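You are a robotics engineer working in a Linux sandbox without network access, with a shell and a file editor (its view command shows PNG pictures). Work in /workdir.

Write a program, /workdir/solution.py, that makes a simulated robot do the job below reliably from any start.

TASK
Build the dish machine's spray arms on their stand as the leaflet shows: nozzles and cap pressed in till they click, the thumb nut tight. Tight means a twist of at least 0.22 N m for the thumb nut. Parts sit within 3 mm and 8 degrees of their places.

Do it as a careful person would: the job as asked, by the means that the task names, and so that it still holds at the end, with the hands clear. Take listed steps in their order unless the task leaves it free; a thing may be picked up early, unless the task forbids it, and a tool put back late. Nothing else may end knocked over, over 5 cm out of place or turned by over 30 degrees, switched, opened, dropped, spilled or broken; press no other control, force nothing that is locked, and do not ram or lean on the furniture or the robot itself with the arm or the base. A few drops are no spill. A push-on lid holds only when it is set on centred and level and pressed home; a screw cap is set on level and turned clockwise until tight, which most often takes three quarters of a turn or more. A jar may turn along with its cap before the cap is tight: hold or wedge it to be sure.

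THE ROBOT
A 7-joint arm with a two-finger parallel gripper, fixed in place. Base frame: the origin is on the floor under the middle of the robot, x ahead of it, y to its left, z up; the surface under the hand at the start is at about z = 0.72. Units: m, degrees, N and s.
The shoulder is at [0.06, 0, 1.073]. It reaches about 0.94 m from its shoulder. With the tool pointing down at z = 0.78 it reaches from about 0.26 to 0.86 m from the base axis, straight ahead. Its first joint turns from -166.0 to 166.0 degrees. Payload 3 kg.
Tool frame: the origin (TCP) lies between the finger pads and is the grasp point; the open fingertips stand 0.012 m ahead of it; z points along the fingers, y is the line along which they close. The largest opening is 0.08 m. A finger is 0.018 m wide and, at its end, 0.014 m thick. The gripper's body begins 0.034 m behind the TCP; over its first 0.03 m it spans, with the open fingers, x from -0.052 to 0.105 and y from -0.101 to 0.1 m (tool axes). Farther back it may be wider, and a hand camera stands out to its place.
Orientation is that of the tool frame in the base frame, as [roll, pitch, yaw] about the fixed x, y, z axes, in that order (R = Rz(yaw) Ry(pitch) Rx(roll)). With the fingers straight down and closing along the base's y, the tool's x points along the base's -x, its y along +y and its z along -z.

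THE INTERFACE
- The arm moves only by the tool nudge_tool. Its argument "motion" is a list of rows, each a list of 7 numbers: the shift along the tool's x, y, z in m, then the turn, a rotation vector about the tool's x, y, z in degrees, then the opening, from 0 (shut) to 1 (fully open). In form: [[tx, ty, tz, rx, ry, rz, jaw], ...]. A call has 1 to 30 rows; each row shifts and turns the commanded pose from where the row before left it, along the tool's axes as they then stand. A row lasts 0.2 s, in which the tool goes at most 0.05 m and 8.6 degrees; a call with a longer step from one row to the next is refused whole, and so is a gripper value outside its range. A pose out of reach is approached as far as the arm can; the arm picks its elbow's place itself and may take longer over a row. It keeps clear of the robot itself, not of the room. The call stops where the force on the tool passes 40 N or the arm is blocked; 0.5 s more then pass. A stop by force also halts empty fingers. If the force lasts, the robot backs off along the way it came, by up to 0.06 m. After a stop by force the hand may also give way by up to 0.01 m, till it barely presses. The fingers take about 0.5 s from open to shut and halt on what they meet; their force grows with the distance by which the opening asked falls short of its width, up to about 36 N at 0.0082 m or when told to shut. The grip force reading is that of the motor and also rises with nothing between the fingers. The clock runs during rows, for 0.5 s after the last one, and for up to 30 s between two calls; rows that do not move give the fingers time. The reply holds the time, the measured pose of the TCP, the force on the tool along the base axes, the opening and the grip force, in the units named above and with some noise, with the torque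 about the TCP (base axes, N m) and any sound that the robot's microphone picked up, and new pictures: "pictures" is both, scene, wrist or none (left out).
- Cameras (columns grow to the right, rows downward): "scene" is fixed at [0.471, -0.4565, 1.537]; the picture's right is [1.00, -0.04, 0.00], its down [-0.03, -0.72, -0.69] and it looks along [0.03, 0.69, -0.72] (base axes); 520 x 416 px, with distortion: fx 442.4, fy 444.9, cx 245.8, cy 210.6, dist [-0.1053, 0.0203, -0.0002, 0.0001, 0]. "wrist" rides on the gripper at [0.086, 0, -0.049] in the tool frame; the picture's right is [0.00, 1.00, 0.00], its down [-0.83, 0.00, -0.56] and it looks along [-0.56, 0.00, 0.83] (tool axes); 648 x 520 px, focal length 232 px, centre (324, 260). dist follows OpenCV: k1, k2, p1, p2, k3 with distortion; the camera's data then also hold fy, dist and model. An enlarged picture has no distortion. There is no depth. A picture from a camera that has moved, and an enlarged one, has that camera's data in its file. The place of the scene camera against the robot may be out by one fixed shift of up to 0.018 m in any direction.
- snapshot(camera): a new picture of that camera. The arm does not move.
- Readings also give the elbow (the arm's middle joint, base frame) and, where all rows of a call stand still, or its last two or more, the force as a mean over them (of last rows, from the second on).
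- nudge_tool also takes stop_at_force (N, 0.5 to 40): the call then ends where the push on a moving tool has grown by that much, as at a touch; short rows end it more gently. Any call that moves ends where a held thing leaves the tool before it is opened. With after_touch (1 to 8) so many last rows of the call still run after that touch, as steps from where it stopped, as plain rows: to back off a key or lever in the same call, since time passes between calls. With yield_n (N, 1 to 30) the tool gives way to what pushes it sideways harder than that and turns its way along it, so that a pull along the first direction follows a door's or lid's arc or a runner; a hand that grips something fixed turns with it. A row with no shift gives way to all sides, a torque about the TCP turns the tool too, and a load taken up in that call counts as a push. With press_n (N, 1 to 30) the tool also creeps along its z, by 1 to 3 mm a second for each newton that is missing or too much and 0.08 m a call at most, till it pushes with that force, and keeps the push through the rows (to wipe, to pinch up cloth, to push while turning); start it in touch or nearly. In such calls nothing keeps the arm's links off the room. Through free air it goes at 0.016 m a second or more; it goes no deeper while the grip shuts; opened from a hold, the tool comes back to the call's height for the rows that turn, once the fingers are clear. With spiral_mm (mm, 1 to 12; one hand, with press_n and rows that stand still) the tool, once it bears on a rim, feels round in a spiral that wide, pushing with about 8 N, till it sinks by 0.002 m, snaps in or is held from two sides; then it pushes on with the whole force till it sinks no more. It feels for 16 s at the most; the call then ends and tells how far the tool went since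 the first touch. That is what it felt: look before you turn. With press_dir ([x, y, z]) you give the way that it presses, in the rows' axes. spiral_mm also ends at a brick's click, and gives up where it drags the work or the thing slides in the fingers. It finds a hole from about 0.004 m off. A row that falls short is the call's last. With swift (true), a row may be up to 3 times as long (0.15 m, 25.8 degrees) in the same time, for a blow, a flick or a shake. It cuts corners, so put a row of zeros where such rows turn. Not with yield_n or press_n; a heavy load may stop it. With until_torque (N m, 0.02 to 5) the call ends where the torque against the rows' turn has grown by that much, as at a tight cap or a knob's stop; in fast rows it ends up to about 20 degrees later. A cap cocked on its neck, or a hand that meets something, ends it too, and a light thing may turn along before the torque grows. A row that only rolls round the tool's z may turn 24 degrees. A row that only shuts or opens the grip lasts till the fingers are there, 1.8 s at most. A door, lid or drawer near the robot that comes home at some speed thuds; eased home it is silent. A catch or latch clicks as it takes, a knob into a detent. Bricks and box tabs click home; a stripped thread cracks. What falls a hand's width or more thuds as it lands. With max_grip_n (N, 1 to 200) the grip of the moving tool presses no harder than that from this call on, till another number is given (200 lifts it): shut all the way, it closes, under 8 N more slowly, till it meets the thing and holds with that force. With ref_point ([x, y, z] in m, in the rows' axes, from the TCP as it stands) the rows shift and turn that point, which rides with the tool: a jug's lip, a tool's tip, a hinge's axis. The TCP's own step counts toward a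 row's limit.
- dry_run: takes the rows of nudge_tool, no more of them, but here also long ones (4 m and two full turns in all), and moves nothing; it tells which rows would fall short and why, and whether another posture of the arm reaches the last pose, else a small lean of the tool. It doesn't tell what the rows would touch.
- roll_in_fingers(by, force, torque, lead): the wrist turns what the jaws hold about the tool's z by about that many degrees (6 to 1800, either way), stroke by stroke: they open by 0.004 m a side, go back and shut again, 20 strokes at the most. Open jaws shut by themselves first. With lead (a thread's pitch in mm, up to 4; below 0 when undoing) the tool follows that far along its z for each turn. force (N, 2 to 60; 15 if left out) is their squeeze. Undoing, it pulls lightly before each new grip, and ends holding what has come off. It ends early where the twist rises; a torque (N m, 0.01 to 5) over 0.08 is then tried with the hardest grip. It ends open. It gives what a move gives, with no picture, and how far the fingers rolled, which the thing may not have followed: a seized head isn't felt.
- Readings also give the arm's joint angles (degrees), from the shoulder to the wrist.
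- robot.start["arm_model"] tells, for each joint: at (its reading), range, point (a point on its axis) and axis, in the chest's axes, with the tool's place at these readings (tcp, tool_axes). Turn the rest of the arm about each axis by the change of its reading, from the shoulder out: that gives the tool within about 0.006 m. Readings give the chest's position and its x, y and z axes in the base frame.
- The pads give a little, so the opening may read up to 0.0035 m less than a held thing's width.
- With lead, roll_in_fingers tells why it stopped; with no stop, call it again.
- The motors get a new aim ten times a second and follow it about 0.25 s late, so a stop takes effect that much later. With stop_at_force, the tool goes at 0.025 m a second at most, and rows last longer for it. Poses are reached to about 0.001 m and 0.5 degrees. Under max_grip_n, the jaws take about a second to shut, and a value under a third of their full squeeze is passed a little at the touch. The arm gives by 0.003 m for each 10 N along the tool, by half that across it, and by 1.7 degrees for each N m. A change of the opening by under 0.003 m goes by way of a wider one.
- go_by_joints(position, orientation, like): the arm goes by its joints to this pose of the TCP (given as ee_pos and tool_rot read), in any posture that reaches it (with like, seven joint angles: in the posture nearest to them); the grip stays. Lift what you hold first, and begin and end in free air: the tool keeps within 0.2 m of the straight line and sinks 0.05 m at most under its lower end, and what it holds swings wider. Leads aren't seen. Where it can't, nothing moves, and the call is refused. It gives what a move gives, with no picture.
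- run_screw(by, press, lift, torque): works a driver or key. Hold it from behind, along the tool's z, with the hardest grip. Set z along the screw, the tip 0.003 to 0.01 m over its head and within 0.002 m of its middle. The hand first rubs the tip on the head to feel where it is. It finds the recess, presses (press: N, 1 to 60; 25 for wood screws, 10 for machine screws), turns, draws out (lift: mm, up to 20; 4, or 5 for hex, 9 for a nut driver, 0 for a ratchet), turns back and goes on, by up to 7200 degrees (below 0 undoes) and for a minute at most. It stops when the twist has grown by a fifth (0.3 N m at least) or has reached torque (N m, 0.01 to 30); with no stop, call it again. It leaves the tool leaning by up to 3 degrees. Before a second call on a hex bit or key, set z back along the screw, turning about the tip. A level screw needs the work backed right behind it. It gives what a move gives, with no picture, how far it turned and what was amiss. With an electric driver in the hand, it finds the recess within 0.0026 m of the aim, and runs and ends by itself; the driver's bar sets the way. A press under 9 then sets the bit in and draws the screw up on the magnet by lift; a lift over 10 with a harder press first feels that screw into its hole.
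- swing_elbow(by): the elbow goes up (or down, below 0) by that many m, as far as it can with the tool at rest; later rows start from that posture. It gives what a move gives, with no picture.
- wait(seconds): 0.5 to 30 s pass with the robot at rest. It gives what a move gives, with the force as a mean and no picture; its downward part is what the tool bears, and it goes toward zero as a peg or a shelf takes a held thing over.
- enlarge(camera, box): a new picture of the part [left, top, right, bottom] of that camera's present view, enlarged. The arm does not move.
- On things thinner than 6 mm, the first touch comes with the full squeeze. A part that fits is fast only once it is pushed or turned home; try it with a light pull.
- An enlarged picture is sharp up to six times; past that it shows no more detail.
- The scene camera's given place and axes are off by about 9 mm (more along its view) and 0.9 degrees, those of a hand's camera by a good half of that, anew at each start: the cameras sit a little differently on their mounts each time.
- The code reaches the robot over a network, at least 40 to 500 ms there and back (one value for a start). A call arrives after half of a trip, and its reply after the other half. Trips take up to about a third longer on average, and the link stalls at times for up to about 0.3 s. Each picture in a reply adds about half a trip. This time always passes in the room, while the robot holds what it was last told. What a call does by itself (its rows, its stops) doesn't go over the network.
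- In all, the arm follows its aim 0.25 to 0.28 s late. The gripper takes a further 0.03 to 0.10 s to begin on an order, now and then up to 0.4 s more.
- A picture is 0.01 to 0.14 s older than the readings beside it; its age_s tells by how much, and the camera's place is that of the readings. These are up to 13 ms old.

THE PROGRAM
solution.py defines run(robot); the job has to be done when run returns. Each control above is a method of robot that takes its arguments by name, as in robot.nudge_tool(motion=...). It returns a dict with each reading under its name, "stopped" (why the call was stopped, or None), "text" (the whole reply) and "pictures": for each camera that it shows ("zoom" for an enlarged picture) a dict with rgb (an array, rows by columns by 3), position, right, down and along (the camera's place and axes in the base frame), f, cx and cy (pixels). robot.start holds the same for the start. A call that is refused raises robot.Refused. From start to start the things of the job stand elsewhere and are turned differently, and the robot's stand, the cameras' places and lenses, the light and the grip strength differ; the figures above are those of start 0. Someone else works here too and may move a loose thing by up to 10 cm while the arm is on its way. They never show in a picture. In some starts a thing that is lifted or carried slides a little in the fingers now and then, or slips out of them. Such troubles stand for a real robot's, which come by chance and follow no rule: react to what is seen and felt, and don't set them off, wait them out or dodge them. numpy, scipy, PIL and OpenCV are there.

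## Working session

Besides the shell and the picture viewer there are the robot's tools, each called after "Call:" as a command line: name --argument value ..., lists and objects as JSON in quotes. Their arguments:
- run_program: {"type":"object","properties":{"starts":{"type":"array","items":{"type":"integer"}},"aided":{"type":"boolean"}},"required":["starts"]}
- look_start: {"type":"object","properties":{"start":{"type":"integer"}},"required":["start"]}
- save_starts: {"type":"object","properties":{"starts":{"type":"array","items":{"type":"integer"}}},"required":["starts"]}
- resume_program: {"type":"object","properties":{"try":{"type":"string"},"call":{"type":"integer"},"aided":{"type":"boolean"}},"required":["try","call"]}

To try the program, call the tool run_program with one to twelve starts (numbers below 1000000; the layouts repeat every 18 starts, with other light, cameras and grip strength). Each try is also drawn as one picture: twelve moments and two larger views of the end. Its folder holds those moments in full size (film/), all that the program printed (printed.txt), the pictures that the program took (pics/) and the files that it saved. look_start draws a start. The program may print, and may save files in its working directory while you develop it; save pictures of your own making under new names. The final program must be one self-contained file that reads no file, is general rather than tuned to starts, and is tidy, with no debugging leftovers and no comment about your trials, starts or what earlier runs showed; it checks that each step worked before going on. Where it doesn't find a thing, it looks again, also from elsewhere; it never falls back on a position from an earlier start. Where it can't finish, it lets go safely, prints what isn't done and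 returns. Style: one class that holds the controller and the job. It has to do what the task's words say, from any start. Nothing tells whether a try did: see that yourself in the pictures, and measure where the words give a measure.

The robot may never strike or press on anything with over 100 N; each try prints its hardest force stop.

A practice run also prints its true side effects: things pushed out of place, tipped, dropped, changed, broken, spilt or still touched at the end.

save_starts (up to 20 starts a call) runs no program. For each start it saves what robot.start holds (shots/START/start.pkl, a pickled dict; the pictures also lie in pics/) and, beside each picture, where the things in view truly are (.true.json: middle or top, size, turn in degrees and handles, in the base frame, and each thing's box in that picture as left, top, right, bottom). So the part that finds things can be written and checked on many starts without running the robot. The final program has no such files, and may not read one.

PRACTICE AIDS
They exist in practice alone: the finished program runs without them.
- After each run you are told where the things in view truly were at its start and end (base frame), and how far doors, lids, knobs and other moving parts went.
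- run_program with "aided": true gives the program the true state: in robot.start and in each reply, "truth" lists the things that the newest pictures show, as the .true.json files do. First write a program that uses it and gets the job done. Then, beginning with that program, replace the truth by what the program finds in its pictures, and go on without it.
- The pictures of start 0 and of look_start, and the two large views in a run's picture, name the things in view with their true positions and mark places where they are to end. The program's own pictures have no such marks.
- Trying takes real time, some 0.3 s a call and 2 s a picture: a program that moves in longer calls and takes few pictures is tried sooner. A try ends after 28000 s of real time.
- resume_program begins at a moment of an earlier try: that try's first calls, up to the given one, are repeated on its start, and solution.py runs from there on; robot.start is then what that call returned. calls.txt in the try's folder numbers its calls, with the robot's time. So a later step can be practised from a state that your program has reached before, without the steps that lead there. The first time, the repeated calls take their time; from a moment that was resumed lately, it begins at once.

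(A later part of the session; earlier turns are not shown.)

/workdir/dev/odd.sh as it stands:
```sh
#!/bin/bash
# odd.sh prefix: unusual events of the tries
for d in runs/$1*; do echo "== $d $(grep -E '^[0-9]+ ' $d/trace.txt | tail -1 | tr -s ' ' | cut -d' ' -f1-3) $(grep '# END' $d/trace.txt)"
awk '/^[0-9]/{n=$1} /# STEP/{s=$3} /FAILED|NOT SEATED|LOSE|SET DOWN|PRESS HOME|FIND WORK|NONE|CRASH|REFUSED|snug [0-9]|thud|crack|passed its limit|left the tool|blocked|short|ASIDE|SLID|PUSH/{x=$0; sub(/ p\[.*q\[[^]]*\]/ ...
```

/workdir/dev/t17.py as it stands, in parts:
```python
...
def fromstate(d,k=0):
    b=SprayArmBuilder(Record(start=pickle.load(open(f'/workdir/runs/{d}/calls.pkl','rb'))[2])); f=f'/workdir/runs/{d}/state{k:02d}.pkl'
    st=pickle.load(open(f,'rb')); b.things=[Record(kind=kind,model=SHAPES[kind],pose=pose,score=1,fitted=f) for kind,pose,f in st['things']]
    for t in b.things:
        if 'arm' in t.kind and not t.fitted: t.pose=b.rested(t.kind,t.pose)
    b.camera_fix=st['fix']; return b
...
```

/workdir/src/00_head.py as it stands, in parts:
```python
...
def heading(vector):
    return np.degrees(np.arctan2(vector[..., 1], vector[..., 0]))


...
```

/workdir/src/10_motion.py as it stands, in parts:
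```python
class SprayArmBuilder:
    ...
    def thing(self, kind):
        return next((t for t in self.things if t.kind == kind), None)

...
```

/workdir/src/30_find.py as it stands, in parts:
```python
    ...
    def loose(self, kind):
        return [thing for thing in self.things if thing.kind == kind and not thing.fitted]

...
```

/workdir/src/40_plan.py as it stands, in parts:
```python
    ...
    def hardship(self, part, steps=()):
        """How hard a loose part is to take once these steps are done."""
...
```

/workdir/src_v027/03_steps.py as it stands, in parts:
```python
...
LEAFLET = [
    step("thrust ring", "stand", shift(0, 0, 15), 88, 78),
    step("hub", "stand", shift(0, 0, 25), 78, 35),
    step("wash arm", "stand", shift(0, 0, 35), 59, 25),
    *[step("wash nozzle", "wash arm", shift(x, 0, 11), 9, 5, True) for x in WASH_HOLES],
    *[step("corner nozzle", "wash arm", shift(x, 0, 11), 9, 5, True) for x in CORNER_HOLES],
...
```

```bash
cd /workdir && cat src/50_job.py
```

```text
    # ---- The job ----

    def holding(self):
        """Whether the part is still between the fingers; if it has slipped out, it counts as lost."""
        if self.held:
            self.held.pose = self.tool @ self.in_hand
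            if self.width < self.taken.grip.width - 5:
                self.lose(self.held)
        return bool(self.held)

    def lower(self, goal, pace=4.0, touches=2):
        """Goes to a pose with care and stops at a firm touch; tells whether the tool got there."""
        for _ in range(touches):
            if not self.move(goal, pace=pace, stop_at_force=8):
                break
        return norm((self.tool - goal)[:3, 3]) < 3

    def press(self, force, rows, **options):
        """Pushes straight down with a force for so many rows."""
        self.move(rest=rows, press_n=force, press_dir=(-self.tool[2, :3]).tolist(), **options)

    def let_go(self, rise):
        """Eases off until the tool presses no more, opens the fingers a little and rises."""
        self.held = None
        self.move(self.tool, rest=3)
        eased = shift(*self.force * GIVE + 0.5 * UP) @ self.aim
        for _ in range(3):
            if not self.move(eased, eased, min(self.taken.grip.width + 8, 80)):
                break
        self.move(shift(0, 0, rise) @ self.aim, pace=15, rest=1)

    def approach(self, step, parts, aside):
        """Takes the hand over one of the parts and measures it; returns the plan for taking it."""
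        plan = self.plan(step, parts, aside)
        part = plan.part if plan else parts[0]
        for _ in range(3):
            if not plan:
                return self.lose(part)
            hover = shift(*HOVER * plan.back) @ plan.pose
            self.opening = max(self.opening, plan.opening)
            if not self.travel(hover, plan.joints):
                return self.mishaps.append(plan.pose)
            view = self.picture(apply(part.pose, part.model.middle), min(0.7 * part.model.size + 10, 110))
            plan = self.examine(part, view) and self.plan(step, [part], aside)
            if plan and apart(hover, shift(*HOVER * plan.back) @ plan.pose) < 12:
                return plan
        return None

    def fetch(self, step, parts, aside=False):
        """Tries to take one of the parts for a step, or so as to lay it aside."""
        plan = self.approach(step, parts, aside)
        if not plan:
            return
        self.opening, self.taken = plan.opening, plan
        self.move(*(shift(*height * plan.back) @ plan.pose for height in (HOVER, 36, 28)))
        if self.lower(plan.pose):
            self.move(0)
        if self.opening or abs(self.width + 0.7 - plan.grip.width) > 3:
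            self.mishaps.append(plan.pose)
            if self.width < 3:
                self.lose(plan.part)
            self.let_go(40)
            return
        self.held, self.in_hand = plan.part, inv(self.tool) @ plan.pose @ inv(plan.grip.pose)
        self.in_hand[1, 3] -= apply(self.in_hand, plan.part.model.middle)[1]
        self.move(shift(0, 0, 25) @ self.aim, pace=9)

    def set_down(self, plan=None):
        """Lays the held part down as planned, or else where it was taken."""
        for way in filter(None, (plan, self.taken)):
            if self.holding() and self.travel(shift(0, 0, 25) @ way.pose, way.joints) and self.holding():
                self.lower(way.pose, 2)
                self.held.pose = way.rest
                self.let_go(40)

    def make_room(self, todo):
        """Lays aside the loose parts near the stand that the coming steps would shut in."""
        for kind, last in {step.kind: k for k, step in enumerate(todo) if k}.items():
            count = sum(step.kind == kind for step in todo)
            for _ in range(count + 3):
                self.search(kind, count)
                cramped = [part for part in self.loose(kind)
                           if norm((part.pose - self.thing("stand").pose)[:2, 3]) < 260
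                           and self.hardship(part, todo[:last]) > self.hardship(part) + 20]
                if not cramped:
                    break
                self.fetch(todo[last], cramped, True)
                self.set_down(self.taken.onward)
                if self.holding():
                    raise RuntimeError(f"the {kind} could not be laid aside")

    def measure_held(self, view):
        """Finds how the part sits in the fingers, in which it may have slid; tells whether it shows."""
        part, model = self.held, self.held.model
        view.free[:], view.colours[:] = True, model.colour
        offsets = grid(range(-10, 11), [0], range(-10, 11)) @ self.tool[:3, :3].T
        swung = [self.tool @ turn("y", k * min(6, 500 / model.size)) @ self.in_hand for k in range(-6, 7)]
        scores = np.array([self.scan(model, start, offsets, [view], 0.8) for start in swung])
        i, j = np.unravel_index(scores.argmax(), scores.shape)
        kept, slid = (self.fit(model, start, [view], REACHES + REACHES[2:], (start, self.tool[:3, :3], GRIPPED))
                      for start in (part.pose, shift(*offsets[j]) @ swung[i]))
        part.score, pose = slid if slid[0] > kept[0] + 0.03 else kept
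        if part.score > SEEN:
            part.pose, self.in_hand = pose, inv(self.tool) @ pose
        return part.score > SEEN

    def measure_base(self, base, view):
        """Measures the stand by its spindle's tip, or an arm on it; tells whether the view shows it.

        The height gives a little in the fit, or a low view would read an error in it as one in distance.
        """
        detail, height = SHAPES["spindle tip"] if base.kind == "stand" else None, base.pose[2, 3]
        there = self.refit(base, [view], (1, 1, 0.5, 0.005, 0.005, 0.005 if detail else 0.5), REACHES, detail)
        base.pose = shift(0, 0, height - base.pose[2, 3]) @ base.pose
        return there

    def find_work(self):
        """Looks for the stand anew and takes along the parts that are fitted on it."""
        stand = self.thing("stand")
        before, middle = stand.pose, stand.pose[:3, 3]
        views = [self.look(middle, None, 380, heading(-middle) + side) for side in (-40, 40)]
        if not self.refit(stand, views, LEVEL, WIDE_REACHES):
            stand.pose = self.seek("stand", views)
            stand.pose = stand.pose @ turn("z", 180 * (stand.pose[:3, 0] @ before[:3, 0] < 0))
        for thing in self.things:
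            if thing.fitted:
                thing.pose = stand.pose @ inv(before) @ thing.pose
                if "arm" in thing.kind:
                    self.refit(thing, views, LEVEL, WIDE_REACHES)

    def line_up(self, step):
        """Takes the held part over its seat, by pictures that show both; returns the way to place it."""
        part, base = self.held, self.thing(step.base)
        over = shift(0, 0, step.depth + (17 if part.model.size < 40 else 34))
        blocked = part.model.size > 75
        for attempt in range(6):
            hold = Record(pose=inv(self.in_hand), width=self.taken.grip.width)
            plan = self.placing(step, part, hold) or self.placing(step, part, hold, 1.5)
            if not plan:
                return self.set_down(self.laying(step, part, hold, {}))
            # A part that would block the sight of the spindle waits beside it.
            beside = step.base == "stand" and (blocked or plan.pose[2, 0] > 0.25)
            away = np.sign(plan.pose[:3, 1] @ (plan.pose - self.thing("leaflet").pose)[:3, 3])
            arrived = self.travel(over @ plan.pose @ shift(0, min(part.model.size, 55) * away * beside), plan.joints)
            if not self.holding():
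                return None
            if not arrived:
                self.mishaps.append(plan.pose)
                continue
            radius = min(0.6 * part.model.size + 12, 90)
            held = self.measure_held(self.picture(apply(part.pose, part.model.middle), radius))
            there = self.measure_base(base, self.picture(apply(self.seat(step), (step.depth - 3) * UP), 32))
            aim = self.seat(step) @ plan.spin @ inv(self.in_hand)
            change, plan.pose = to_vector(inv(plan.pose) @ aim), aim
            if (held or attempt > 2) and there and norm(change[:3]) < 2.5 and norm(change[3:]) < 4:
                plan.over = over @ aim
                return plan
            blocked |= not there
            if attempt == 2 and not there:
                self.find_work()
        return self.set_down()

    def insert(self, step, plan, feel):
        """Lowers the held part to its seat, if wished feeling for the way in; tells whether it is in."""
        def above(rise):
            return shift(0, 0, rise) @ plan.pose

        def height():
            return (self.tool - plan.pose)[2, 3]

        def entered():
            return self.clicked or height() < min(plan.lift + 3, step.mouth - 2.5)

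        threaded = step.depth > step.mouth
        self.move(plan.over, plan.over, above(step.depth + 7), pace=20, rest=1)
        if threaded and self.holding():
            self.lower(above(step.mouth + 7))
        if abs(height() - step.mouth - 7) < 3:
            self.swing(above(step.mouth + 3), self.joints, 0)
        if not self.holding():
            return False
        self.clicked = False
        if step.pressed:
            self.press(14 if plan.lift < 1 else 9, 10)
        else:
            goal = above(plan.lift)
            for _ in range(3):
                if self.lower(goal, 2 if step.mouth < 20 else 4, 1):
                    break
                goal[:2, 3] = self.tool[:2, 3]
        if (feel or threaded) and not entered():
            self.press(12, 5, spiral_mm=4)
            if not entered():
                self.lower(shift(0, 0, plan.lift - height()) @ self.tool)
        if entered() and norm((self.tool - plan.pose)[:2, 3]) < 5:
            return True
        self.mishaps.append(plan.pose)
        self.move(shift(0, 0, (plan.over - self.tool)[2, 3]) @ self.tool, pace=15)
        return False

    def press_home(self, step, part):
        """Presses on a part that stands in its seat, with the shut fingers, until it clicks."""
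        plan = self.placing(step, part, grip(0, shift(0, 0, part.model.high[2]) @ pointing(), 0, 0))
        if plan and self.travel(shift(0, 0, step.depth + 12) @ plan.pose, plan.joints):
            self.move(0, shift(0, 0, step.depth + 2) @ plan.pose, pace=5)
            for force in (14, 22):
                if not self.clicked and self.tool[2, 3] > plan.pose[2, 3] - 3:
                    self.press(force, 8)
            self.move(shift(0, 0, 25) @ self.tool, 40)

    def seated(self, part, seat):
        """Whether pictures show a part at its seat; its pose is then brought up to date."""
        middle, radius = apply(seat, part.model.middle), min(0.7 * part.model.size + 10, 130)
        for side in (None, 60, -60):
            view = (self.picture(middle, radius) if side is None else
                    self.look(middle, radius, 200, heading(self.tool[:3, 0]) + side))
            part.pose = seat
            if self.refit(part, [view], (0.3, 0.3, 2, 1, 1, 4), (5, 3.5) + REACHES):
                error = to_vector(inv(seat) @ part.pose)
                part.pose = seat @ turn("z", error[5])
                if norm(error[:3]) < 2 and norm(error[3:5 + (part.model.period > 30)]) < 6:
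                    return True
        return False

    def put(self, step, feel):
        """Tries to fit the held part; tells whether it is fitted."""
        part = self.held
        plan = self.line_up(step)
        if not (plan and self.insert(step, plan, feel)):
            return False
        part.pose = self.seat(step)
        self.let_go(30)
        if step.pressed and not self.clicked:
            self.press_home(step, part)
        part.fitted = self.seated(part, self.seat(step)) or (step.pressed and self.clicked)
        return part.fitted

    def snug(self):
        """Turns the held nut on in small steps while it resists; returns the most twist that it bore."""
        twists, most = [0.0, 0.0], 0.0
        for count in range(50):
            self.roll(2, 5, PITCH)
            twists.append(self.twist)
            most = max(most, np.mean(twists[-3:]))
            if most > 2 * TIGHT or np.mean(twists[-3:]) < most - 0.1 or (count > 9 and most < 0.08):
                break
        return most

    def tighten(self):
        """Screws the thumb nut down, stroke by stroke, until it is tight."""
        nut, stand = self.thing("thumb nut"), self.thing("stand")
        hold = min(GRIPS[nut.kind], key=lambda grip: grip.cost)
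        home = stand.pose @ shift(0, 0, NUT_HOME)
        rise, stiff, twists = (nut.pose - home)[2, 3], False, [0.0]
        poses = np.array([nut.pose @ spin @ hold.pose for spin in self.spins(nut)])
        joints, strain = self.postures(poses)
        k = np.argmin(strain + abs(joints[:, 6] - self.arm.low[6] - 40) / 10)
        if not self.travel(shift(0, 0, 25) @ poses[k], joints[k]):
            raise RuntimeError("the thumb nut is out of reach")
        begin = shift(0, 0, -rise) @ poses[k]
        for _ in range(26):
            self.move(shift(0, 0, rise) @ begin, 0, pace=10)
            if stiff:
                twists.append(self.snug())
            stiff = not stiff and self.roll(239, 24, PITCH, until_torque=0.17)
            rolled = (heading(begin[:3, 0]) - heading(self.tool[:3, 0]) + 30) % 360 - 30
            rise = max(rise - PITCH * rolled / 360, 0)
            self.move(hold.width + 12)
            if twists[-1] > 1.7 * TIGHT or np.sum(np.greater(twists, 1.2 * TIGHT)) == 2:
                break
            flats = nut.model.period * round(rolled / nut.model.period) if stiff else rolled
            begin = begin @ turn("z", rolled - flats)
            self.roll(-flats, 24)
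        self.move(shift(0, 0, 40) @ self.aim, rest=1)
        if max(twists) < 1.15 * TIGHT or not self.seated(nut, home):
            raise RuntimeError("the thumb nut is not tight")
        arm = self.thing("rinse arm")
        across = arm.pose[:3, 1] * (arm.pose[:3, 1] @ self.tool[:3, 0])
        view = self.look(arm.pose[:3, 3], 130, 230, heading(across))
        self.refit(arm, [view], (0.5, 0.5, 0.005, 0.005, 0.005, 5), (9, 7) + WIDE_REACHES)

    def do(self, step):
        """Does one step of the leaflet."""
        self.mishaps, puts = [], 0
        for _ in range(18):
            if not self.holding():
                self.search(step.kind)
                if not self.loose(step.kind):
                    raise RuntimeError(f"no {step.kind} is to be seen")
                self.fetch(step, self.loose(step.kind))
            elif self.put(step, puts > 0):
                return
            else:
                puts += 1
        raise RuntimeError(f"the {step.kind} could not be fitted")

    def build(self, todo):
        """Does the steps in their order and strikes each from the list once it is done."""
        while todo:
            if todo[0].kind not in SMALL_PARTS:
                self.make_room(todo)
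            self.do(todo[0])
            if todo[0].kind == "thumb nut":
                self.tighten()
            del todo[0]

    def run(self):
        todo = list(LEAFLET)
        try:
            if not (self.survey() or self.survey()):
                raise RuntimeError("the hand camera could not be calibrated")
            self.last_seen = self.lookouts.mean(0)
            for kind, count in SMALL_PARTS.items():
                self.search(kind, count)
            self.build(todo)
            print("The spray arms are built.")
        except (RuntimeError, self.robot.Refused) as trouble:
            print(f"Stopped: {trouble}. Not done: {', '.join(step.kind for step in todo)}.")
            if self.holding():
                self.set_down()
        self.move(shift(0, 0, max(TABLE + 220 - self.tool[2, 3], 0)) @ self.tool)


def run(robot):
    SprayArmBuilder(robot).run()
```

```bash
cd /workdir && cat src/30_find.py src/40_plan.py
```

```text
    # ---- Finding things ----

    def plan_view(self, view, image, frame, half, step):
        """An image of a view as seen square on a frame's xy plane, with the points that it shows."""
        x, y = np.meshgrid(*(np.arange(-h, h + step / 2, step) for h in half))
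        points = apply(frame, np.dstack([x, y, 0 * x]))
        return cv2.remap(image, np.float32(self.project(view, points)[0]), None, cv2.INTER_LINEAR), points

    def find_board(self, kind, views):
        """The score and pose of the rack or the mat, from the patch of its colour that fits its size best."""
        model, found = SHAPES[kind], []
        for view in views:
            mask, points = self.plan_view(view, np.uint8((view.colours == model.colour) & view.free),
                                          shift(300, 0, TABLE + model.high[2]), (700, 1000), 3)
            mask = cv2.morphologyEx(mask, cv2.MORPH_CLOSE, np.ones((21, 21), np.uint8))
            for contour in cv2.findContours(mask, cv2.RETR_EXTERNAL, cv2.CHAIN_APPROX_SIMPLE)[0]:
                if cv2.contourArea(contour) * 9 > model.high[0] * model.high[1]:
                    middle, sides, yaw = cv2.minAreaRect(np.float32(points[contour[:, 0, 1], contour[:, 0, 0], :2]))
                    misfit = norm(np.sort(sides)[::-1] / 2 / model.high[:2] - 1)
                    yaw += 90 * (sides[0] < sides[1])
                    found.append((1 - 2 * misfit, shift(*middle, TABLE) @ turn("z", yaw)))
        return max(found, key=lambda f: f[0], default=(0.0, None))

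    def find_long(self, kind, views):
        """The score and pose of a long thing, sought along the straight edges in the pictures."""
        model, leaning = SHAPES[kind], kind == "leaflet"
        bar = model.solids[0]
        length, width = bar.outline.max(0)
        ends = np.concatenate([self.ground(view, self.lines(view), TABLE + (5 if leaning else bar.z[1]))
                               for view in views])
        spans = norm(ends[:, 1] - ends[:, 0], axis=1)
        tried, found = [], []
        for k in np.argsort(-spans):
            if not 0.4 * length < spans[k] < 2.1 * length or norm(ends[k, 0, :2]) > 1100 or any(
                    (abs(apply(back, ends[k]))[:, :2] < (1.5 * length, 3)).all() for back in tried):
                continue
            line = shift(*ends[k].mean(0)[:2], TABLE) @ turn("z", heading(ends[k, 1] - ends[k, 0]))
            if leaning and line[:2, 1] @ line[:2, 3] < 0:
                line = line @ turn("z", 180)
            tried.append(inv(line))
            play = length - spans[k] / 2 + 12
            sides = np.add.outer([-width, width], [-3, 0, 3]).ravel()
            offsets = grid(np.arange(-play, play, 3), sides, [0, 6]) @ line[:3, :3].T
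            scores = self.scan(model, line, offsets, views, 2.5)
            found.append((scores.max(), shift(*offsets[scores.argmax()]) @ line))
        spreads = (8, 8, 4, 8, 8, 5) if "arm" in kind else (8, 8, 0.3, 0.1, 0.1, 5)
        fits = []
        for _, pose in sorted(found, key=lambda f: -f[0])[:5]:
            home = pose if "arm" in kind else shift(0, 0, TABLE - pose[2, 3]) @ pose
            score, pose = self.fit(model, pose, views, WIDE_REACHES, (home, np.eye(3), spreads))
            fits.append((score * min(1, self.coverage(model, pose, views) / 0.7), pose))
        return max(fits, key=lambda f: f[0], default=(0.0, None))

    @staticmethod
    def lines(view):
        """The end pixels of a view's straight edges."""
        if "lines" not in view.maps:
            found = cv2.createLineSegmentDetector().detect(np.ascontiguousarray(view.rgb[..., 0]))[0]
            view.maps["lines"] = np.zeros((0, 2, 2)) if found is None else found.reshape(-1, 2, 2)
        return view.maps["lines"]

    def rack_holes(self, view, rack):
        """The rack's open holes in a view: where they are on the rack, and their pixels."""
        model = SHAPES["rack"]
        offsets = grid(range(-24, 25, 3), range(-24, 25, 3), [0])
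        turned = [rack @ turn("z", a) for a in (-6, -3, 0, 3, 6)]
        scores = np.array([self.scan(model, pose, offsets, [view], 3.5) for pose in turned])
        i, j = np.unravel_index(scores.argmax(), scores.shape)
        pose = self.fit(model, shift(*offsets[j]) @ turned[i], [view], WIDE_REACHES)[1]
        rows = []
        for hole in RACK_HOLES:
            patch, points = self.plan_view(view, view.rgb[..., 1] * view.free, pose @ shift(*hole), (10, 10), 0.25)
            rim = norm(points - apply(pose, hole), axis=2) > 8.5
            dark = np.clip((0.88 - patch / max(np.median(patch[rim]), 1)) / 0.2, 0, 1)
            if dark[rim].mean() < 0.01 and 55 < dark.sum() / 16 < 150:
                rows.append(np.r_[hole, self.project(view, np.tensordot(dark, points, 2) / dark.sum())[0]])
        return np.reshape(rows, (-1, 5))

    def calibrate(self, sights, rack, views):
        """Finds how the hand camera sits on its mount from sights of the rack; tells whether it could."""
        sights = [(view, self.rack_holes(view, rack.pose)) for view in sights]
        sights = [(view, holes) for view, holes in sights if len(holes) >= 5]

        def misses(x):
            pose, rows = rack.pose @ to_pose(np.r_[x[6:9], 0, 0, x[9]]), [x[:3] / 30, x[3:6] / 3, x[8:9] * 3]
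            for view, holes in sights:
                view.pose = view.given @ to_pose(x[:6])
                rows.append((self.project(view, apply(pose, holes[:, :3]))[0] - holes[:, 3:]).ravel())
            return np.concatenate(rows)

        best = least_squares(misses, np.zeros(10), loss="soft_l1", f_scale=0.4)
        good = len(sights) >= 3 and np.percentile(abs(best.fun), 80) < 1.0
        if good:
            self.camera_fix = to_pose(best.x[:6])
            rack.pose = rack.pose @ to_pose(np.r_[best.x[6:8], 0, 0, 0, best.x[9]])
        for view in views:
            view.pose = view.given @ self.camera_fix
        return good

    def novelties(self, views, height):
        """Spots at a height where the views show a small closed outline that no known thing explains."""
        spots, maps = [], []
        for view in views:
            unknown = np.uint8(view.free)
            for thing in self.things:
                if thing.kind in ("rack", "mat", "stand"):
                    _, pixels, _, depths = self.edges(thing.model, thing.pose, view, 2000)
                    for pixel, depth in zip(np.clip(pixels, -99, 999), np.maximum(depths, 60)):
                        cv2.circle(unknown, tuple(map(int, pixel)), int(2 + 2 * view.f / depth), 0, -1)
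                elif thing is not self.held:
                    pixels, depths = self.project(view, apply(thing.pose, thing.model.points))
                    if (depths > 10).sum() > 2:
                        hull = cv2.convexHull(np.int32(pixels[depths > 10]))
                        cv2.polylines(cv2.fillConvexPoly(unknown, hull, 0), [hull], True, 0, 5)
            scale = view.f / norm(self.ground(view, view.size / 2, TABLE) - view.pose[:3, 3])
            window = np.ones((int(14 * scale) * 2 + 1,) * 2, np.uint8)
            ways = [cv2.dilate(cv2.blur(edges * unknown, (3, 3)), window) for edges in self.edge_images(view)]
            closed = np.sort(ways, 0)[:4].mean(0) / 255
            worth = cv2.GaussianBlur(closed, (0, 0), 4 * scale) - 0.5 * cv2.blur(closed, (int(130 * scale),) * 2)
            peaks = (worth == cv2.dilate(worth, window)) & (worth > 0.25)
            spots.append(self.ground(view, np.argwhere(peaks)[:, ::-1], TABLE + height))
            maps.append(worth * view.free)
        spots, kept = np.concatenate(spots), []
        pixels = [self.project(view, spots)[0] for view in views]
        worth = (sum(map(self.lookup, maps, pixels))
                 / (sum(map(self.lookup, [view.free for view in views], pixels)) + 0.7))
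        for spot in spots[np.argsort(-worth)]:
            if norm(spot[:2]) < 1050 and all(norm(spot - other) > 14 for other in kept):
                kept.append(spot)
        return kept

    def support(self, points):
        """The height of the table or board under points."""
        heights = np.full(len(points), TABLE)
        for thing in self.things:
            if thing.kind in ("mat", "rack", "stand"):
                top = thing.model.solids[0].z[-1]
                local = apply(inv(thing.pose), points) * (1, 1, 0) + (0, 0, top - 2)
                over = (abs(local) < thing.model.high).all(1)
                over[over] = distance(thing.model.solids, local[over]) < -1.4
                heights[over] = TABLE + top
        return heights

    def attitudes(self, kind, fallen):
        """The ways in which a part may rest, each with the leaning ways that an edge under it allows."""
        model = SHAPES[kind]
        spins = [turn("z", a) for a in range(0, model.period or 1, 15)]
        downhill = heading(self.thing("mat").pose[:3, 0]) + np.arange(0, 360, 45)
        leans = [turn("z", a) @ turn("y", tilt) @ turn("z", -a) for a, tilt in grid(downhill, [11, 17, 24])]
        if kind in NOZZLES or kind == "cap":
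            fallen, leans = True, []
        ways = [(spin, [lean @ spin for lean in leans]) for spin in spins]
        if fallen:
            ways += [(spin @ turn("x", 180), []) for spin in spins if kind not in REVERSIBLE]
            ways += [(turn("z", a) @ turn("y", 100 if kind == "hub" else 90), []) for a in range(0, 360, 20)]
        return ways

    def identify(self, spot, kinds, views, fallen):
        """Scores, kinds and poses of parts that may explain what the views show at a spot."""
        views = self.sharpest(views, spot, 3)
        corner = np.r_[spot[:2] - 100, 0]
        floor = self.support(corner + grid(range(201), range(201), [0])).reshape(201, 201)

        def resting(model, attitude, places):
            points = apply(attitude, model.points - model.middle)
            points = points[points[:, 2] < points[:, 2].min() + 12][::4]
            cells = np.rint(places[:, None, :2] + points[:, :2] - corner[:2]).astype(int)
            return np.c_[places[:, :2], (floor[cells[..., 0], cells[..., 1]] - points[:, 2]).max(1)]

        found, around = [], spot + grid(range(-16, 17, 2), range(-16, 17, 2), [0])
        colours = [self.lookup(view.colours, self.project(view, around)[0]) for view in views]
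        for kind in kinds:
            model = SHAPES[kind]
            if not any(np.mean(seen == model.colour) > 0.04 for seen in colours):
                continue
            places = around if model.size < 40 else spot + grid(range(-30, 31, 3), range(-30, 31, 3), [0])
            for level, leaning in self.attitudes(kind, fallen):
                flat = resting(model, level, places)
                for attitude in [level] + leaning * bool(np.ptp(flat[:, 2]) > 1):
                    middles = resting(model, attitude, places)
                    middles = middles[(middles[:, 2] < flat[:, 2] - 1) | (attitude is level)]
                    if len(middles):
                        pose = attitude @ shift(*-model.middle)
                        scores = self.scan(model, pose, middles, views, 1.2 if model.size < 40 else 1.6)
                        found.append((scores.max(), kind, shift(*middles[scores.argmax()]) @ pose))
        fits = []
        for rough, kind, pose in sorted(found, key=lambda f: -f[0]):
            if rough > 0.3 and len(fits) < 8 and sum(f[1] == kind for f in fits) < 4:
                reaches = (SHAPES[kind].size / 18,) * 2 + REACHES
                score, pose = self.fit(SHAPES[kind], pose, views, reaches, (pose, np.eye(3), LOOSE))
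                fits.append((score * self.coverage(SHAPES[kind], pose, views) ** 2, kind, pose))
        return fits

    def credible(self, score, kind, pose, views):
        """Whether a find stands up: a part on its side has so plain an outline that two views must show it."""
        model = SHAPES[kind]
        if abs(pose[2, 2]) > 0.7 or (model.size < 40 and score > 0.55):
            return score > 0.42
        return sum(self.score(model, pose, [view]) > 0.45 for view in self.sharpest(views, pose[:3, 3], 3)) > 1

    def discover(self, views, fallen=False):
        """Looks in the views for the small parts whose places are not known."""
        for height in (16, 72, 19):
            missing = SMALL_PARTS - Counter(thing.kind for thing in self.things)
            kinds = [kind for kind in missing if SHAPES[kind].high[2] > height - 10]
            found, misses = [], 0
            for spot in self.novelties(views, height) if kinds else ():
                if misses < 14 and not any(f[0] > 0.45 and self.covers(*f[1:], spot[None], 6) for f in found):
                    fits = [f for f in self.identify(spot, kinds, views, fallen) if self.credible(*f, views)]
                    misses = 0 if any(f[0] > 0.45 for f in fits) else misses + 1
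                    found += fits
            for score, kind, pose in sorted(found, key=lambda f: -f[0]):
                if missing[kind] and self.vacant(kind, pose):
                    self.add(kind, self.rested(kind, pose), score)
                    missing[kind] -= 1

    @staticmethod
    def covers(kind, pose, points, margin):
        """Whether a thing, grown by a margin, takes in a good share of these points."""
        solids = [s for s in SHAPES[kind].solids if kind not in SMALL_PARTS or not s.hollow]
        return (distance(solids, apply(inv(pose), points)) < margin).mean() > 0.1

    def vacant(self, kind, pose, part=None):
        """Whether no known thing, but for a part, is in the way of one of this kind at a pose."""
        body = apply(pose, SHAPES[kind].body)
        return not any(self.covers(t.kind, t.pose, body, -1) for t in self.things if t is not part)

    def rested(self, kind, pose):
        """A part's measured pose, set on what bears it, and level if it is nearly so."""
        model = SHAPES[kind]
        middle = apply(pose, model.middle)
        if kind in REVERSIBLE and pose[2, 2] < 0:
            pose = pose @ turn("x", 180)
        downhill, tilt = turn("z", heading(pose[:3, 2])), angle(pose[:3, 2], UP)
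        spin = heading((inv(downhill @ turn("y", tilt)) @ pose)[:3, 0]) if model.period else 0
        even = np.ptp(self.support(apply(pose, model.points))) == 0
        if abs((tilt + 45) % 90 - 45) < (9 if model.size < 40 else 5 if kind in SMALL_PARTS else 12 * even):
            tilt = 90 * round(tilt / 90)
        pose = shift(*middle) @ downhill @ turn("y", tilt) @ turn("z", spin) @ shift(*-model.middle)
        points = apply(pose, model.points)
        rise = (self.support(points) - points[:, 2]).max()
        return shift(0, 0, np.clip(rise, -3, 3) * (rise > -8)) @ pose

    def refit(self, thing, views, spreads, reaches=REACHES, detail=None):
        """Measures a thing, or a detail of it, near its known pose; tells whether the views show it there."""
        model = detail or thing.model
        views = [self.unhidden(view, thing, model) for view in views]
        score, pose = self.fit(model, thing.pose, views, reaches, (thing.pose, np.eye(3), spreads))
        thing.score = score
        if score > SEEN:
            thing.pose = pose
        return score > SEEN

    def examine(self, part, view):
        """Measures a loose part in a close view, whichever way it lies; tells whether it is there."""
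        small = part.kind in SMALL_PARTS
        fits = self.identify(apply(part.pose, part.model.middle), [part.kind], [view], True) if small else []
        fits.append(self.fit(part.model, part.pose, [view], REACHES if small else WIDE_REACHES,
                             (part.pose, np.eye(3), LOOSE)))
        for *_, pose in sorted(fits, key=lambda f: -f[0]):
            if self.vacant(part.kind, pose, part):
                part.pose = self.rested(part.kind, pose)
                break
        level = abs((angle(part.pose[:3, 2], UP) + 45) % 90 - 45) < 0.1
        there = self.refit(part, [view], (3, 3, 0.02, 0.02, 0.02, 10) if level else (3, 3, 0.2, 4, 4, 10))
        part.pose = self.rested(part.kind, part.pose)
        return there and (part.score > 0.47 or not small)

    def seek(self, kind, views):
        """The pose of a large thing; more pictures, from elsewhere, join the views until it shows."""
        find = self.find_board if kind in ("rack", "mat") else self.find_long
        bearings = [20, -90, 90, -45, 0, 45]
        while True:
            score, pose = find(kind, views)
            if score > SEEN + 0.025 * len(bearings):
                return pose
            if not bearings:
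                raise RuntimeError(f"the {kind} is nowhere to be seen")
            views.append(self.look(apply(turn("z", bearings.pop()), [520, 0, TABLE]), None, 440, floor=HIGH))

    def survey(self):
        """Looks over the table, calibrates the hand camera and finds the things; tells whether it could."""
        del self.things[1:]
        wide = [self.view(self.robot.start["pictures"]["scene"]), self.picture()]
        mat, rack = (self.seek(kind, wide)[:3, 3] for kind in ("mat", "rack"))
        row = shift(*(mat + rack) / 2) @ turn("z", heading(rack - mat))
        wide, close, sights = [], [], []
        self.lookouts = apply(row, grid([-420, -140, 140, 420], [0], [0]))
        for point in self.lookouts:
            wide.append(self.look(point, None, 440, heading(-row[:3, 1] * (row[:2, 1] @ row[:2, 3])), HIGH))
            close += [self.picture(point + across * row[:3, 1], 185) for across in (-115, 115)]
            if norm(point - rack) < 500:
                sights.append(self.picture(rack, 175))
        rack = self.add("rack", self.seek("rack", wide))
        sides = heading(self.tool[:3, 0]) + np.array([90, 160, 80]) * np.sign(self.joints[6] + 45.01)
        sights.append(self.look(rack.pose[:3, 3], 185, 400, sides[0], HIGH))
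        self.calibrate(sights, rack, wide + close + sights)
        for kind in ("leaflet", "stand"):
            self.add(kind, self.seek(kind, wide))
        sights += [self.look(rack.pose[:3, 3], 145, 215, side) for side in sides[1:]]
        views = wide + close + sights
        if not self.calibrate(sights, rack, views):
            return False
        for kind in ("mat", "wash arm", "rinse arm"):
            self.add(kind, self.seek(kind, wide))
        for thing in self.things[2:]:
            self.refit(thing, views, LOOSE if thing.kind in GRIPS else LEVEL, WIDE_REACHES)
            if thing.kind in GRIPS:
                thing.pose = self.rested(thing.kind, thing.pose)
        self.discover(views)
        return True

    def loose(self, kind):
        return [thing for thing in self.things if thing.kind == kind and not thing.fitted]

    def lose(self, part):
        """Forgets where a part is, but for the spot where a search for it should begin."""
        self.things = [thing for thing in self.things if thing is not part]
        self.last_seen = np.r_[part.pose[:2, 3], TABLE]
        self.held = None

    def search(self, kind, count=1):
        """Looks for so many parts of a kind: where one was lost, all over the table, then from other sides."""
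        points = sorted(self.lookouts, key=lambda point: norm(point - self.last_seen))
        for sides, point in product([(-40, 40), (-100, -10), (10, 100)], [self.last_seen, *points]):
            if len(self.loose(kind)) >= count:
                return
            wide, close = [], []
            for side in heading(-point) + np.array(sides):
                wide.append(self.look(point, None, 340, side))
                close += [self.picture(point + across * self.tool[:3, 1], 160) for across in (-90, 90)]
            for thing in [part for small in SMALL_PARTS for part in self.loose(small)]:
                if self.coverage(thing.model, thing.pose, close) == 1:
                    if self.refit(thing, self.sharpest(close, thing.pose[:3, 3], 2), LOOSE):
                        thing.pose = self.rested(thing.kind, thing.pose)
                    else:
                        self.lose(thing)
            if kind not in SMALL_PARTS:
                score, pose = self.find_long(kind, wide)
                if score > 0.42 and self.vacant(kind, pose):
                    self.refit(self.add(kind, pose), wide + close, LOOSE, WIDE_REACHES)
            self.discover(wide + close, True)

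    # ---- Planning holds ----

    def cheapest(self, options, judge):
        """The cheapest option whose tool pose the arm reaches; judge tells an option's further risk."""
        options = [option for option in options if option.pose[2, 2] < -0.4]
        if not options:
            return None
        for option, joints, strain in zip(options, *self.postures(np.array([o.pose for o in options]))):
            option.joints = joints
            option.risk = strain + sum(max(25 - apart(bad, option.pose), 0) for bad in self.mishaps)
            option.cost += option.risk + self.seconds(self.joints, joints) / 2
        best = Record(cost=np.inf)
        for option in sorted(options, key=lambda o: o.cost):
            if option.cost < best.cost - 0.5:
                risk = judge(option)
                option.risk, option.cost = option.risk + risk, option.cost + risk
                best = min(best, option, key=lambda o: o.cost)
        return best if best.cost < np.inf else None

    @staticmethod
    def spins(part):
        """The turns about its axis that leave a part as it is."""
        return [turn("z", a) for a in range(0, 360, part.model.period or 15)]

    def picking(self, part, pose, onward, cramped=False):
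        """The best way to take a part at a pose; onward plans what is to follow with a grip.

        A cramped part may be held off the pads' middle, and be turned a little by the shutting fingers.
        """
        followers = {}

        def judge(option):
            width, across = option.grip.width, option.pose[:3, 1]
            option.back = unit(UP - across * across[2])
            if self.clearance(option.joints, width, 1, part) < 0.7:
                return np.inf
            costs = {}
            for opening in (width + 14, width + 9, width + 5):
                if self.clearance(option.joints, opening, 1, part) >= 0.7:
                    gap = self.clearance(option.joints, opening, 7, part, np.outer([6, 18, 34, HOVER], option.back))
                    costs[opening] = 40 / gap + 40 / (opening - width) - 8.5 if gap > 1 else np.inf
                    if gap > 6:
                        break
            if min(costs.values(), default=np.inf) == np.inf:
                return np.inf
            option.opening = min(costs, key=costs.get)
            if id(option.grip) not in followers:
                followers[id(option.grip)] = onward(option.grip)
            option.onward = followers[id(option.grip)]
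            hover = shift(*HOVER * option.back) @ option.pose
            if not option.onward or all(s.cut_off or s.rise < 100 for s in self.stations(hover, option.joints)):
                return np.inf
            hidden = self.hidden(apply(pose, part.model.body[:20]), apply(hover, CAMERA), part).mean()
            return costs[option.opening] + option.onward.risk + 10 * hidden

        holds = [Record(width=hold.width, cost=hold.cost, pose=hold.pose @ shift(x))
                 for hold in GRIPS[part.kind] for x in ((-4.5, 0, 4.5) if cramped else (0,))]
        middle = shift(*apply(pose, part.model.middle))
        skews = (-20, 0, 20) if cramped and abs(pose[2, 2]) < 0.5 else (0,)
        turned = [(abs(skew), middle @ turn("z", skew) @ inv(middle) @ pose @ spin)
                  for skew, spin in product(skews, self.spins(part))]
        options = (Record(part=part, rest=pose, grip=hold, cost=hold.cost + cost, pose=at @ hold.pose)
                   for hold, (cost, at) in product(holds, turned))
        return self.cheapest([option for option in options if abs(option.pose[2, 1]) < 0.5
                              and apply(option.pose, PALM)[:, 2].min() > TABLE + 2], judge)

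    def seat(self, step):
        return self.thing(step.base).pose @ step.seat

    def placing(self, step, part, grip, slack=0.0):
        """The best way to bring a part to its seat with a grip, and how high above it to let go."""
        seat = self.seat(step)

        def judge(option):
            def gap(*lifts):
                return self.clearance(option.joints, grip.width + 8, 7, part, np.outer(lifts, UP))

            option.lift, spare = step.drop + slack, gap(step.drop + slack) - 1
            while spare > 0.2 and option.lift > 0:
                option.lift = max(option.lift - spare, 0)
                spare = gap(option.lift) - 1
            room = gap(*option.lift + np.array([6, 20, 40])) if spare > -0.1 else 0
            if room < 2:
                return np.inf
            eye = apply(option.pose, CAMERA) + (step.depth + 15) * UP
            hidden = self.hidden(apply(seat, grid([-8, 8], [-8, 8], [step.depth + 1])), eye, part).mean()
            return 40 / room - 5.7 + 20 * hidden + option.lift / 5

        return self.cheapest([Record(spin=spin, cost=0.0, pose=seat @ spin @ grip.pose)
                              for spin in self.spins(part)], judge)

    def laying(self, step, part, grip, usable):
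        """The best way to lay a part on the rack or the mat; usable notes the poses from which it can be fitted."""
        model = part.model

        def lying(spot, attitude):
            pose = attitude @ shift(*-model.middle)
            return shift(*spot - UP * apply(pose, model.points)[:, 2].min()) @ pose

        def judge(option):
            if (self.clearance(option.joints, grip.width + 8, 1, part) < 0.7
                    or self.clearance(option.joints, grip.width + 8, 7, part, np.outer([8, 25], UP)) < 6):
                return np.inf
            key = option.rest.tobytes()
            if key not in usable:
                usable[key] = self.picking(part, option.rest, lambda other: self.placing(step, part, other))
            return 0 if usable[key] else DETOUR

        others = np.concatenate([apply(t.pose, t.model.points)[:, :2] for t in self.things
                                 if t.kind not in ("rack", "mat") and t is not part])
        options, steepest = [], 110 if model.high[2] > 2 * model.high[0] else 100
        for board in (self.thing("rack"), self.thing("mat")):
            spots = apply(board.pose, grid([-52, 0, 52], [-26, 26], [board.model.high[2]]))
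            spot = spots[norm(spots[:, None, :2] - others, axis=2).min(1).argmax()]
            for yaw, tilt, spin in grid(range(0, 360, 30), [0, 90, steepest, 180], [0, 180]):
                rest = lying(spot, turn("z", yaw) @ turn("y", tilt // 90 * 90))
                pose = lying(spot + 0.5 * UP, turn("z", yaw) @ turn("y", tilt)) @ turn("z", spin) @ grip.pose
                options.append(Record(rest=rest, pose=pose, cost=tilt / 10))
        return self.cheapest(options, judge)

    def plan(self, step, parts, aside=False):
        """The best way to take one of the parts: to its seat, or else (or if asked) to a better place."""
        plans = []
        for cramped, onward in product((False, True), (self.placing, partial(self.laying, usable={}))[aside:]):
            plans += filter(None, (self.picking(p, p.pose, partial(onward, step, p), cramped) for p in parts))
            if any(plan.onward.risk < DETOUR for plan in plans):
                break
        return min(plans, key=lambda plan: plan.cost, default=None)

    def hardship(self, part, steps=()):
        """How hard a loose part is to take once these steps are done."""
        things = self.things
        self.things = [t for t in things if t.fitted or t is part or all(t.kind != s.kind for s in steps)]
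        for step in steps:
            self.add(step.kind, self.seat(step))
        plan = self.picking(part, part.pose, lambda grip: Record(risk=0.0))
        self.things = things
        return plan.cost if plan else np.inf
```

```bash
cd /workdir && bash dev/odd.sh 032_start120 30; awk '/^[0-9]/{n=$1} /^#/{print "c" n, substr($0,1,150)}' runs/032_start120/trace.txt | grep -iE "rinse nozzle|STEP|ROOM|hard" | head -70
```

```text
== runs/032_start120 648 2534/883 1723.1    # END 18 fitted 282 MB
s8 c197  # SET DOWN True
s8 c222  # PRESS HOME
s14 c415  # snug 0.457
s18 c477  # plan rinse nozzle 29.0s NONE
s18 c477  # LOSE rinse nozzle [ 579.4 -228.5 720. ]
s18 c487  # plan rinse nozzle 27.8s NONE
s18 c487  # LOSE rinse nozzle [ 579.6 -228.3 720. ]
s18 c497  # plan rinse nozzle 31.2s NONE
s18 c497  # LOSE rinse nozzle [ 579.5 -228.2 720. ]
s18 c507  # plan rinse nozzle 33.6s NONE
s18 c507  # LOSE rinse nozzle [ 579.5 -228.3 720. ]
s18 c517  # plan rinse nozzle 29.7s NONE
s18 c517  # LOSE rinse nozzle [ 579.6 -228. 720. ]
s18 c527  # plan rinse nozzle 29.0s NONE
s18 c527  # LOSE rinse nozzle [ 579.6 -228.5 720. ]
s18 c537  # plan rinse nozzle 28.8s NONE
s18 c537  # LOSE rinse nozzle [ 579.6 -228.2 720. ]
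s18 c547  # plan rinse nozzle 27.9s NONE
s18 c547  # LOSE rinse nozzle [ 579.6 -228.1 720. ]
s18 c557  # plan rinse nozzle 30.7s NONE
s18 c557  # LOSE rinse nozzle [ 579.6 -228.2 720. ]
s18 c567  # plan rinse nozzle 30.6s NONE
s18 c567  # LOSE rinse nozzle [ 579.5 -228.3 720. ]
s18 c577  # plan rinse nozzle 27.5s NONE
s18 c577  # LOSE rinse nozzle [ 579.7 -228.1 720. ]
s18 c587  # plan rinse nozzle 29.2s NONE
s18 c587  # LOSE rinse nozzle [ 579.6 -228.4 720. ]
s18 c597  # plan rinse nozzle 26.6s NONE
s18 c597  # LOSE rinse nozzle [ 579.6 -228.1 720. ]
s18 c607  # plan rinse nozzle 27.4s NONE
```

```bash
cd /workdir && awk '/^[0-9]/{n=$1} /#/{x=$0; gsub(/ +/," ",x); if (n<480) print "c" n, substr(x,1,150)}' runs/032_start120/trace.txt | grep -iE "rinse nozzle|STEP|ROOM|hard|ASIDE" | head -70; cat dev/x3.py | head -120; cat dev/t17.py
```

```text
c33  # add rinse nozzle 0.69 [ 605. -362.5 732. ] tilt 0
c33  # add rinse nozzle 0.66 [ 575.5 -497.4 732. ] tilt 0
c33  # add rinse nozzle 0.61 [ 579.4 -228.5 732. ] tilt 0
c33  # add rinse nozzle 0.61 [ 577.8 -600.7 732. ] tilt 0
c33  # STEP 0 thrust ring call 33
c53  # STEP 1 hub call 53
c73  # STEP 2 wash arm call 73
c93  # STEP 3 wash nozzle call 93
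c112  # STEP 4 wash nozzle call 112
c131  # STEP 5 wash nozzle call 131
c151  # STEP 6 wash nozzle call 151
c170  # STEP 7 wash nozzle call 170
c189  # STEP 8 wash nozzle call 189
c229  # STEP 9 corner nozzle call 229
c247  # STEP 10 corner nozzle call 247
c266  # STEP 11 spacer call 266
c286  # STEP 12 rinse arm call 286
c309  # STEP 13 collar call 309
c330  # STEP 14 thumb nut call 330
c421  # STEP 15 rinse nozzle call 421
c421  # plan rinse nozzle 4.5s cost 1.0 grip 0.0 risk 0.0 open 14 tilt 0 lift 0 [ 605. -362.5 742.5]
c424  # refit examine rinse nozzle 0.77 at [ 605.6 -362. 732. ] d [-0.3 -0.1 -0. ] [-0. -0. 0.4] tilt 0
c424  # plan rinse nozzle 0.6s cost 0.2 grip 0.0 risk 0.0 open 14 tilt 0 lift 0 [ 605.6 -362. 742.5]
c431  # held rinse nozzle 0.74 d [-0.4 -0. -0.2] [0. 0.1 0. ]
c435  # insert rinse nozzle OK True [ 0.8 -0.6 -0.8] [-1.8 -0.1 13. ]
c439  # refit seated rinse nozzle 0.87 at [ 440.3 -166.2 817.5] d [ 0. -0.2 -0.3] [ 0.1 -0.1 0.1] tilt 0
c439  # STEP 16 rinse nozzle call 439
c439  # plan rinse nozzle 3.7s cost 1.3 grip 0.0 risk 0.0 open 14 tilt 0 lift 0 [ 575.5 -497.4 742.5]
c443  # refit examine rinse nozzle 0.82 at [ 575.6 -497.1 732. ] d [ 0.2 0.3 -0. ] [-0. 0. 1.3] tilt 0
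c443  # plan rinse nozzle 0.6s cost 0.2 grip 0.0 risk 0.0 open 14 tilt 0 lift 0 [ 575.6 -497.1 742.5]
c450  # held rinse nozzle 0.74 d [-0.2 0.1 -0.1] [0. 0.2 0. ]
c454  # insert rinse nozzle OK True [ 0.1 -0.5 -1. ] [-3.6 0.7 15.9]
c458  # refit seated rinse nozzle 0.82 at [ 549.8 -176.9 817.6] d [-0.1 -0. -0.3] [-0.3 -0. 0.2] tilt 0
c458  # STEP 17 rinse nozzle call 458
c458  # plan rinse nozzle 4.6s cost 4.0 grip 2.5 risk 0.3 open 14 tilt 10 lift 0 [ 576.9 -599.6 743.9]
c462  # refit examine rinse nozzle 0.84 at [ 577.8 -600.7 732. ] d [-0.2 0.2 -0. ] [-0. 0. 2.] tilt 0
c462  # plan rinse nozzle 0.6s cost 2.9 grip 2.5 risk 0.2 open 14 tilt 10 lift 0 [ 576.8 -599.7 743.9]
c469  # held rinse nozzle 0.77 d [ 0. 0.2 -0.4] [-0. -0.7 0. ]
c473  # insert rinse nozzle OK True [ 0.1 0. -0.9] [-4.2 3.2 13.9]
c477  # refit seated rinse nozzle 0.87 at [ 395.8 -162.4 817.5] d [-0.2 0.1 -0.3] [ 0.2 -0.1 0.3] tilt 0
c477  # STEP 18 rinse nozzle call 477
c477  # plan rinse nozzle 29.0s NONE
c477  # LOSE rinse nozzle [ 579.4 -228.5 720. ]
def run(robot):
    import traceback
    robot=Rec(robot); b=Dbg(robot)
    try:
        b.run(); b.log('END', sum(t.fitted for t in b.things), 'fitted', __import__('resource').getrusage(0).ru_maxrss // 1024, 'MB')
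    except Exception: print('# CRASH', traceback.format_exc(),file=robot._l,flush=True); raise
# offline planning from saved first states
exec(open('/workdir/dev/eng.py').read())
def fromstate(d,k=0):
    b=SprayArmBuilder(Record(start=pickle.load(open(f'/workdir/runs/{d}/calls.pkl','rb'))[2])); f=f'/workdir/runs/{d}/state{k:02d}.pkl'
    st=pickle.load(open(f,'rb')); b.things=[Record(kind=kind,model=SHAPES[kind],pose=pose,score=1,fitted=f) for kind,pose,f in st['things']]
    for t in b.things:
        if 'arm' in t.kind and not t.fitted: t.pose=b.rested(t.kind,t.pose)
    b.camera_fix=st['fix']; return b
def play(b,d,show=lambda st,p:'arm' in st.kind or p.cost-p.onward.risk>12 or p.onward.risk-getattr(p.onward,'lift',0)/5>5):
    out=[]; t0=time.time()
    for k,st in enumerate(LEAFLET):
        if 'arm' in st.kind:
            todo=LEAFLET[k:]
            for kind,last in {s.kind:k for k,s in enumerate(todo) if k}.items():
                for part in b.loose(kind):
                    if norm((part.pose-b.thing('stand').pose)[:2,3])<260:
                        h1,h0=b.hardship(part,todo[:last]),b.hardship(part)
                        if h1>h0+6: out.append('[%s %.0f>%.0f]'%(kind,h0,h1))
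                        if h1>h0+20:
                            p=b.plan(todo[last],[part],True); out.append('ASIDE' if p else 'NOASIDE')
                            if p: part.pose=p.onward.rest
        for _ in range(2):
            p=b.plan(st,b.loose(st.kind))
            if not p: out.append(st.kind+' NONE'); part=(b.loose(st.kind) or [b.add(st.kind,np.eye(4))])[0]; break
            part=p.part
            if show(st,p): out.append('%s c%.0f r%.0f x%.0f t%.0f/%.0f l%.0f'%(st.kind[:3]+st.kind[-1],p.cost,p.onward.risk,apply(p.grip.pose,[0,0,8])[0],angle(-p.pose[:3,2],UP),angle(-p.onward.pose[:3,2],UP),getattr(p.onward,'lift',-1)))
            if hasattr(p.onward,'rest'): part.pose=p.onward.rest
            else: b.joints=p.onward.joints; break
        part.pose=b.seat(st)@shift(0,0,-9*(st.kind=='thumb nut')); part.fitted=True
    print(d,'%ds'%(time.time()-t0),' | '.join(out),flush=True)
if __name__=='__main__':
    for d in sys.argv[1:]: play(fromstate(d),d)
```

```bash
cd /workdir && ls runs/032_start120 | grep state | tr '\n' ' '; cat > dev/t29.py <<'E'
exec(open('/workdir/dev/t17.py').read().split("if __name__")[0])
for d in sys.argv[1:]:
  for k in (2,12):
    b=fromstate(d,k); todo=LEAFLET[k:]
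    print(d,k,'stand',b.thing('stand').pose[:3,3].round(1),heading(b.thing('stand').pose[:3,0]))
    for kind,last in {s.kind:k for k,s in enumerate(todo) if k}.items():
        for part in b.loose(kind):
            if norm((part.pose-b.thing('stand').pose)[:2,3])<260:
                print('  ',kind,part.pose[:3,3].round(1),b.hardship(part,todo[:last]),b.hardship(part))
  b=fromstate(d,18)
  for t in b.things:
      if 'arm' in t.kind or t.kind in('stand','leaflet') or not t.fitted: print(t.kind,t.pose[:3,3].round(1),round(heading(t.pose[:3,0]),1))
E
python3 dev/t29.py 032_start120; sed -n '/^LEAFLET/,$p' src/03_steps.py
```

```text
state00.pkl state01.pkl state02.pkl state03.pkl state04.pkl state05.pkl state06.pkl state07.pkl state08.pkl state09.pkl state10.pkl state11.pkl state12.pkl state13.pkl state14.pkl state15.pkl state16.pkl state17.pkl state18.pkl 032_start120 2 stand [ 495.7 -172.2  719.9] -91.38648268243729
   wash nozzle [ 389.6 -253.9  720. ] 1.2164326614250558 1.2164253433743832
   wash nozzle [ 376.5 -307.6  720. ] 1.1700606507963875 1.1700595215976928
   rinse nozzle [ 605.  -362.5  720. ] 1.3597006592012082 1.3597006592012082
   rinse nozzle [ 579.4 -228.5  720. ] 14.903437488537703 1.1956165230036309
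032_start120 12 stand [ 495.6 -172.1  719.9] -91.38648320252126
   rinse nozzle [ 605.  -362.5  720. ] 1.3597006592012082 1.3597006592012082
   rinse nozzle [ 579.4 -228.5  720. ] 14.903437488537703 2.041107479479363
robot [ 60.   -0.1 740. ] 0.0
rack [ 422.5 -445.3  720. ] 0.0
leaflet [ 662.2 -182.8  720.3] -87.4
stand [ 495.8 -172.1  719.9] -91.4
mat [452.6 187.1 720. ] 3.3
wash arm [ 495.1 -171.6  754.9] -91.4
rinse arm [ 495.5 -172.2  798.9] -5.6
cap [494.3 134.6 728. ] -173.3
rinse nozzle [ 579.4 -228.5  720. ] 146.8
LEAFLET = [
    step("thrust ring", "stand", shift(0, 0, 15), 88, 78),
    step("hub", "stand", shift(0, 0, 25), 78, 35),
    step("wash arm", "stand", shift(0, 0, 35), 59, 25),
    *[step("wash nozzle", "wash arm", shift(x, 0, 11), 9, 5, True) for x in WASH_HOLES],
    *[step("corner nozzle", "wash arm", shift(x, 0, 11), 9, 5, True) for x in CORNER_HOLES],
    step("spacer", "stand", shift(0, 0, 55), 39, 32),
    step("rinse arm", "stand", shift(0, 0, 79) @ turn("z", 90), 15, 6),
    step("collar", "stand", shift(0, 0, 95), 8, 3),
    step("thumb nut", "stand", shift(0, 0, 113), 18, 5),
    *[step("rinse nozzle", "rinse arm", shift(x, 0, 7), 9, 5, True) for x in RINSE_HOLES],
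    step("cap", "stand", shift(0, 0, 122.5), 8.5, 3, True),
]
```

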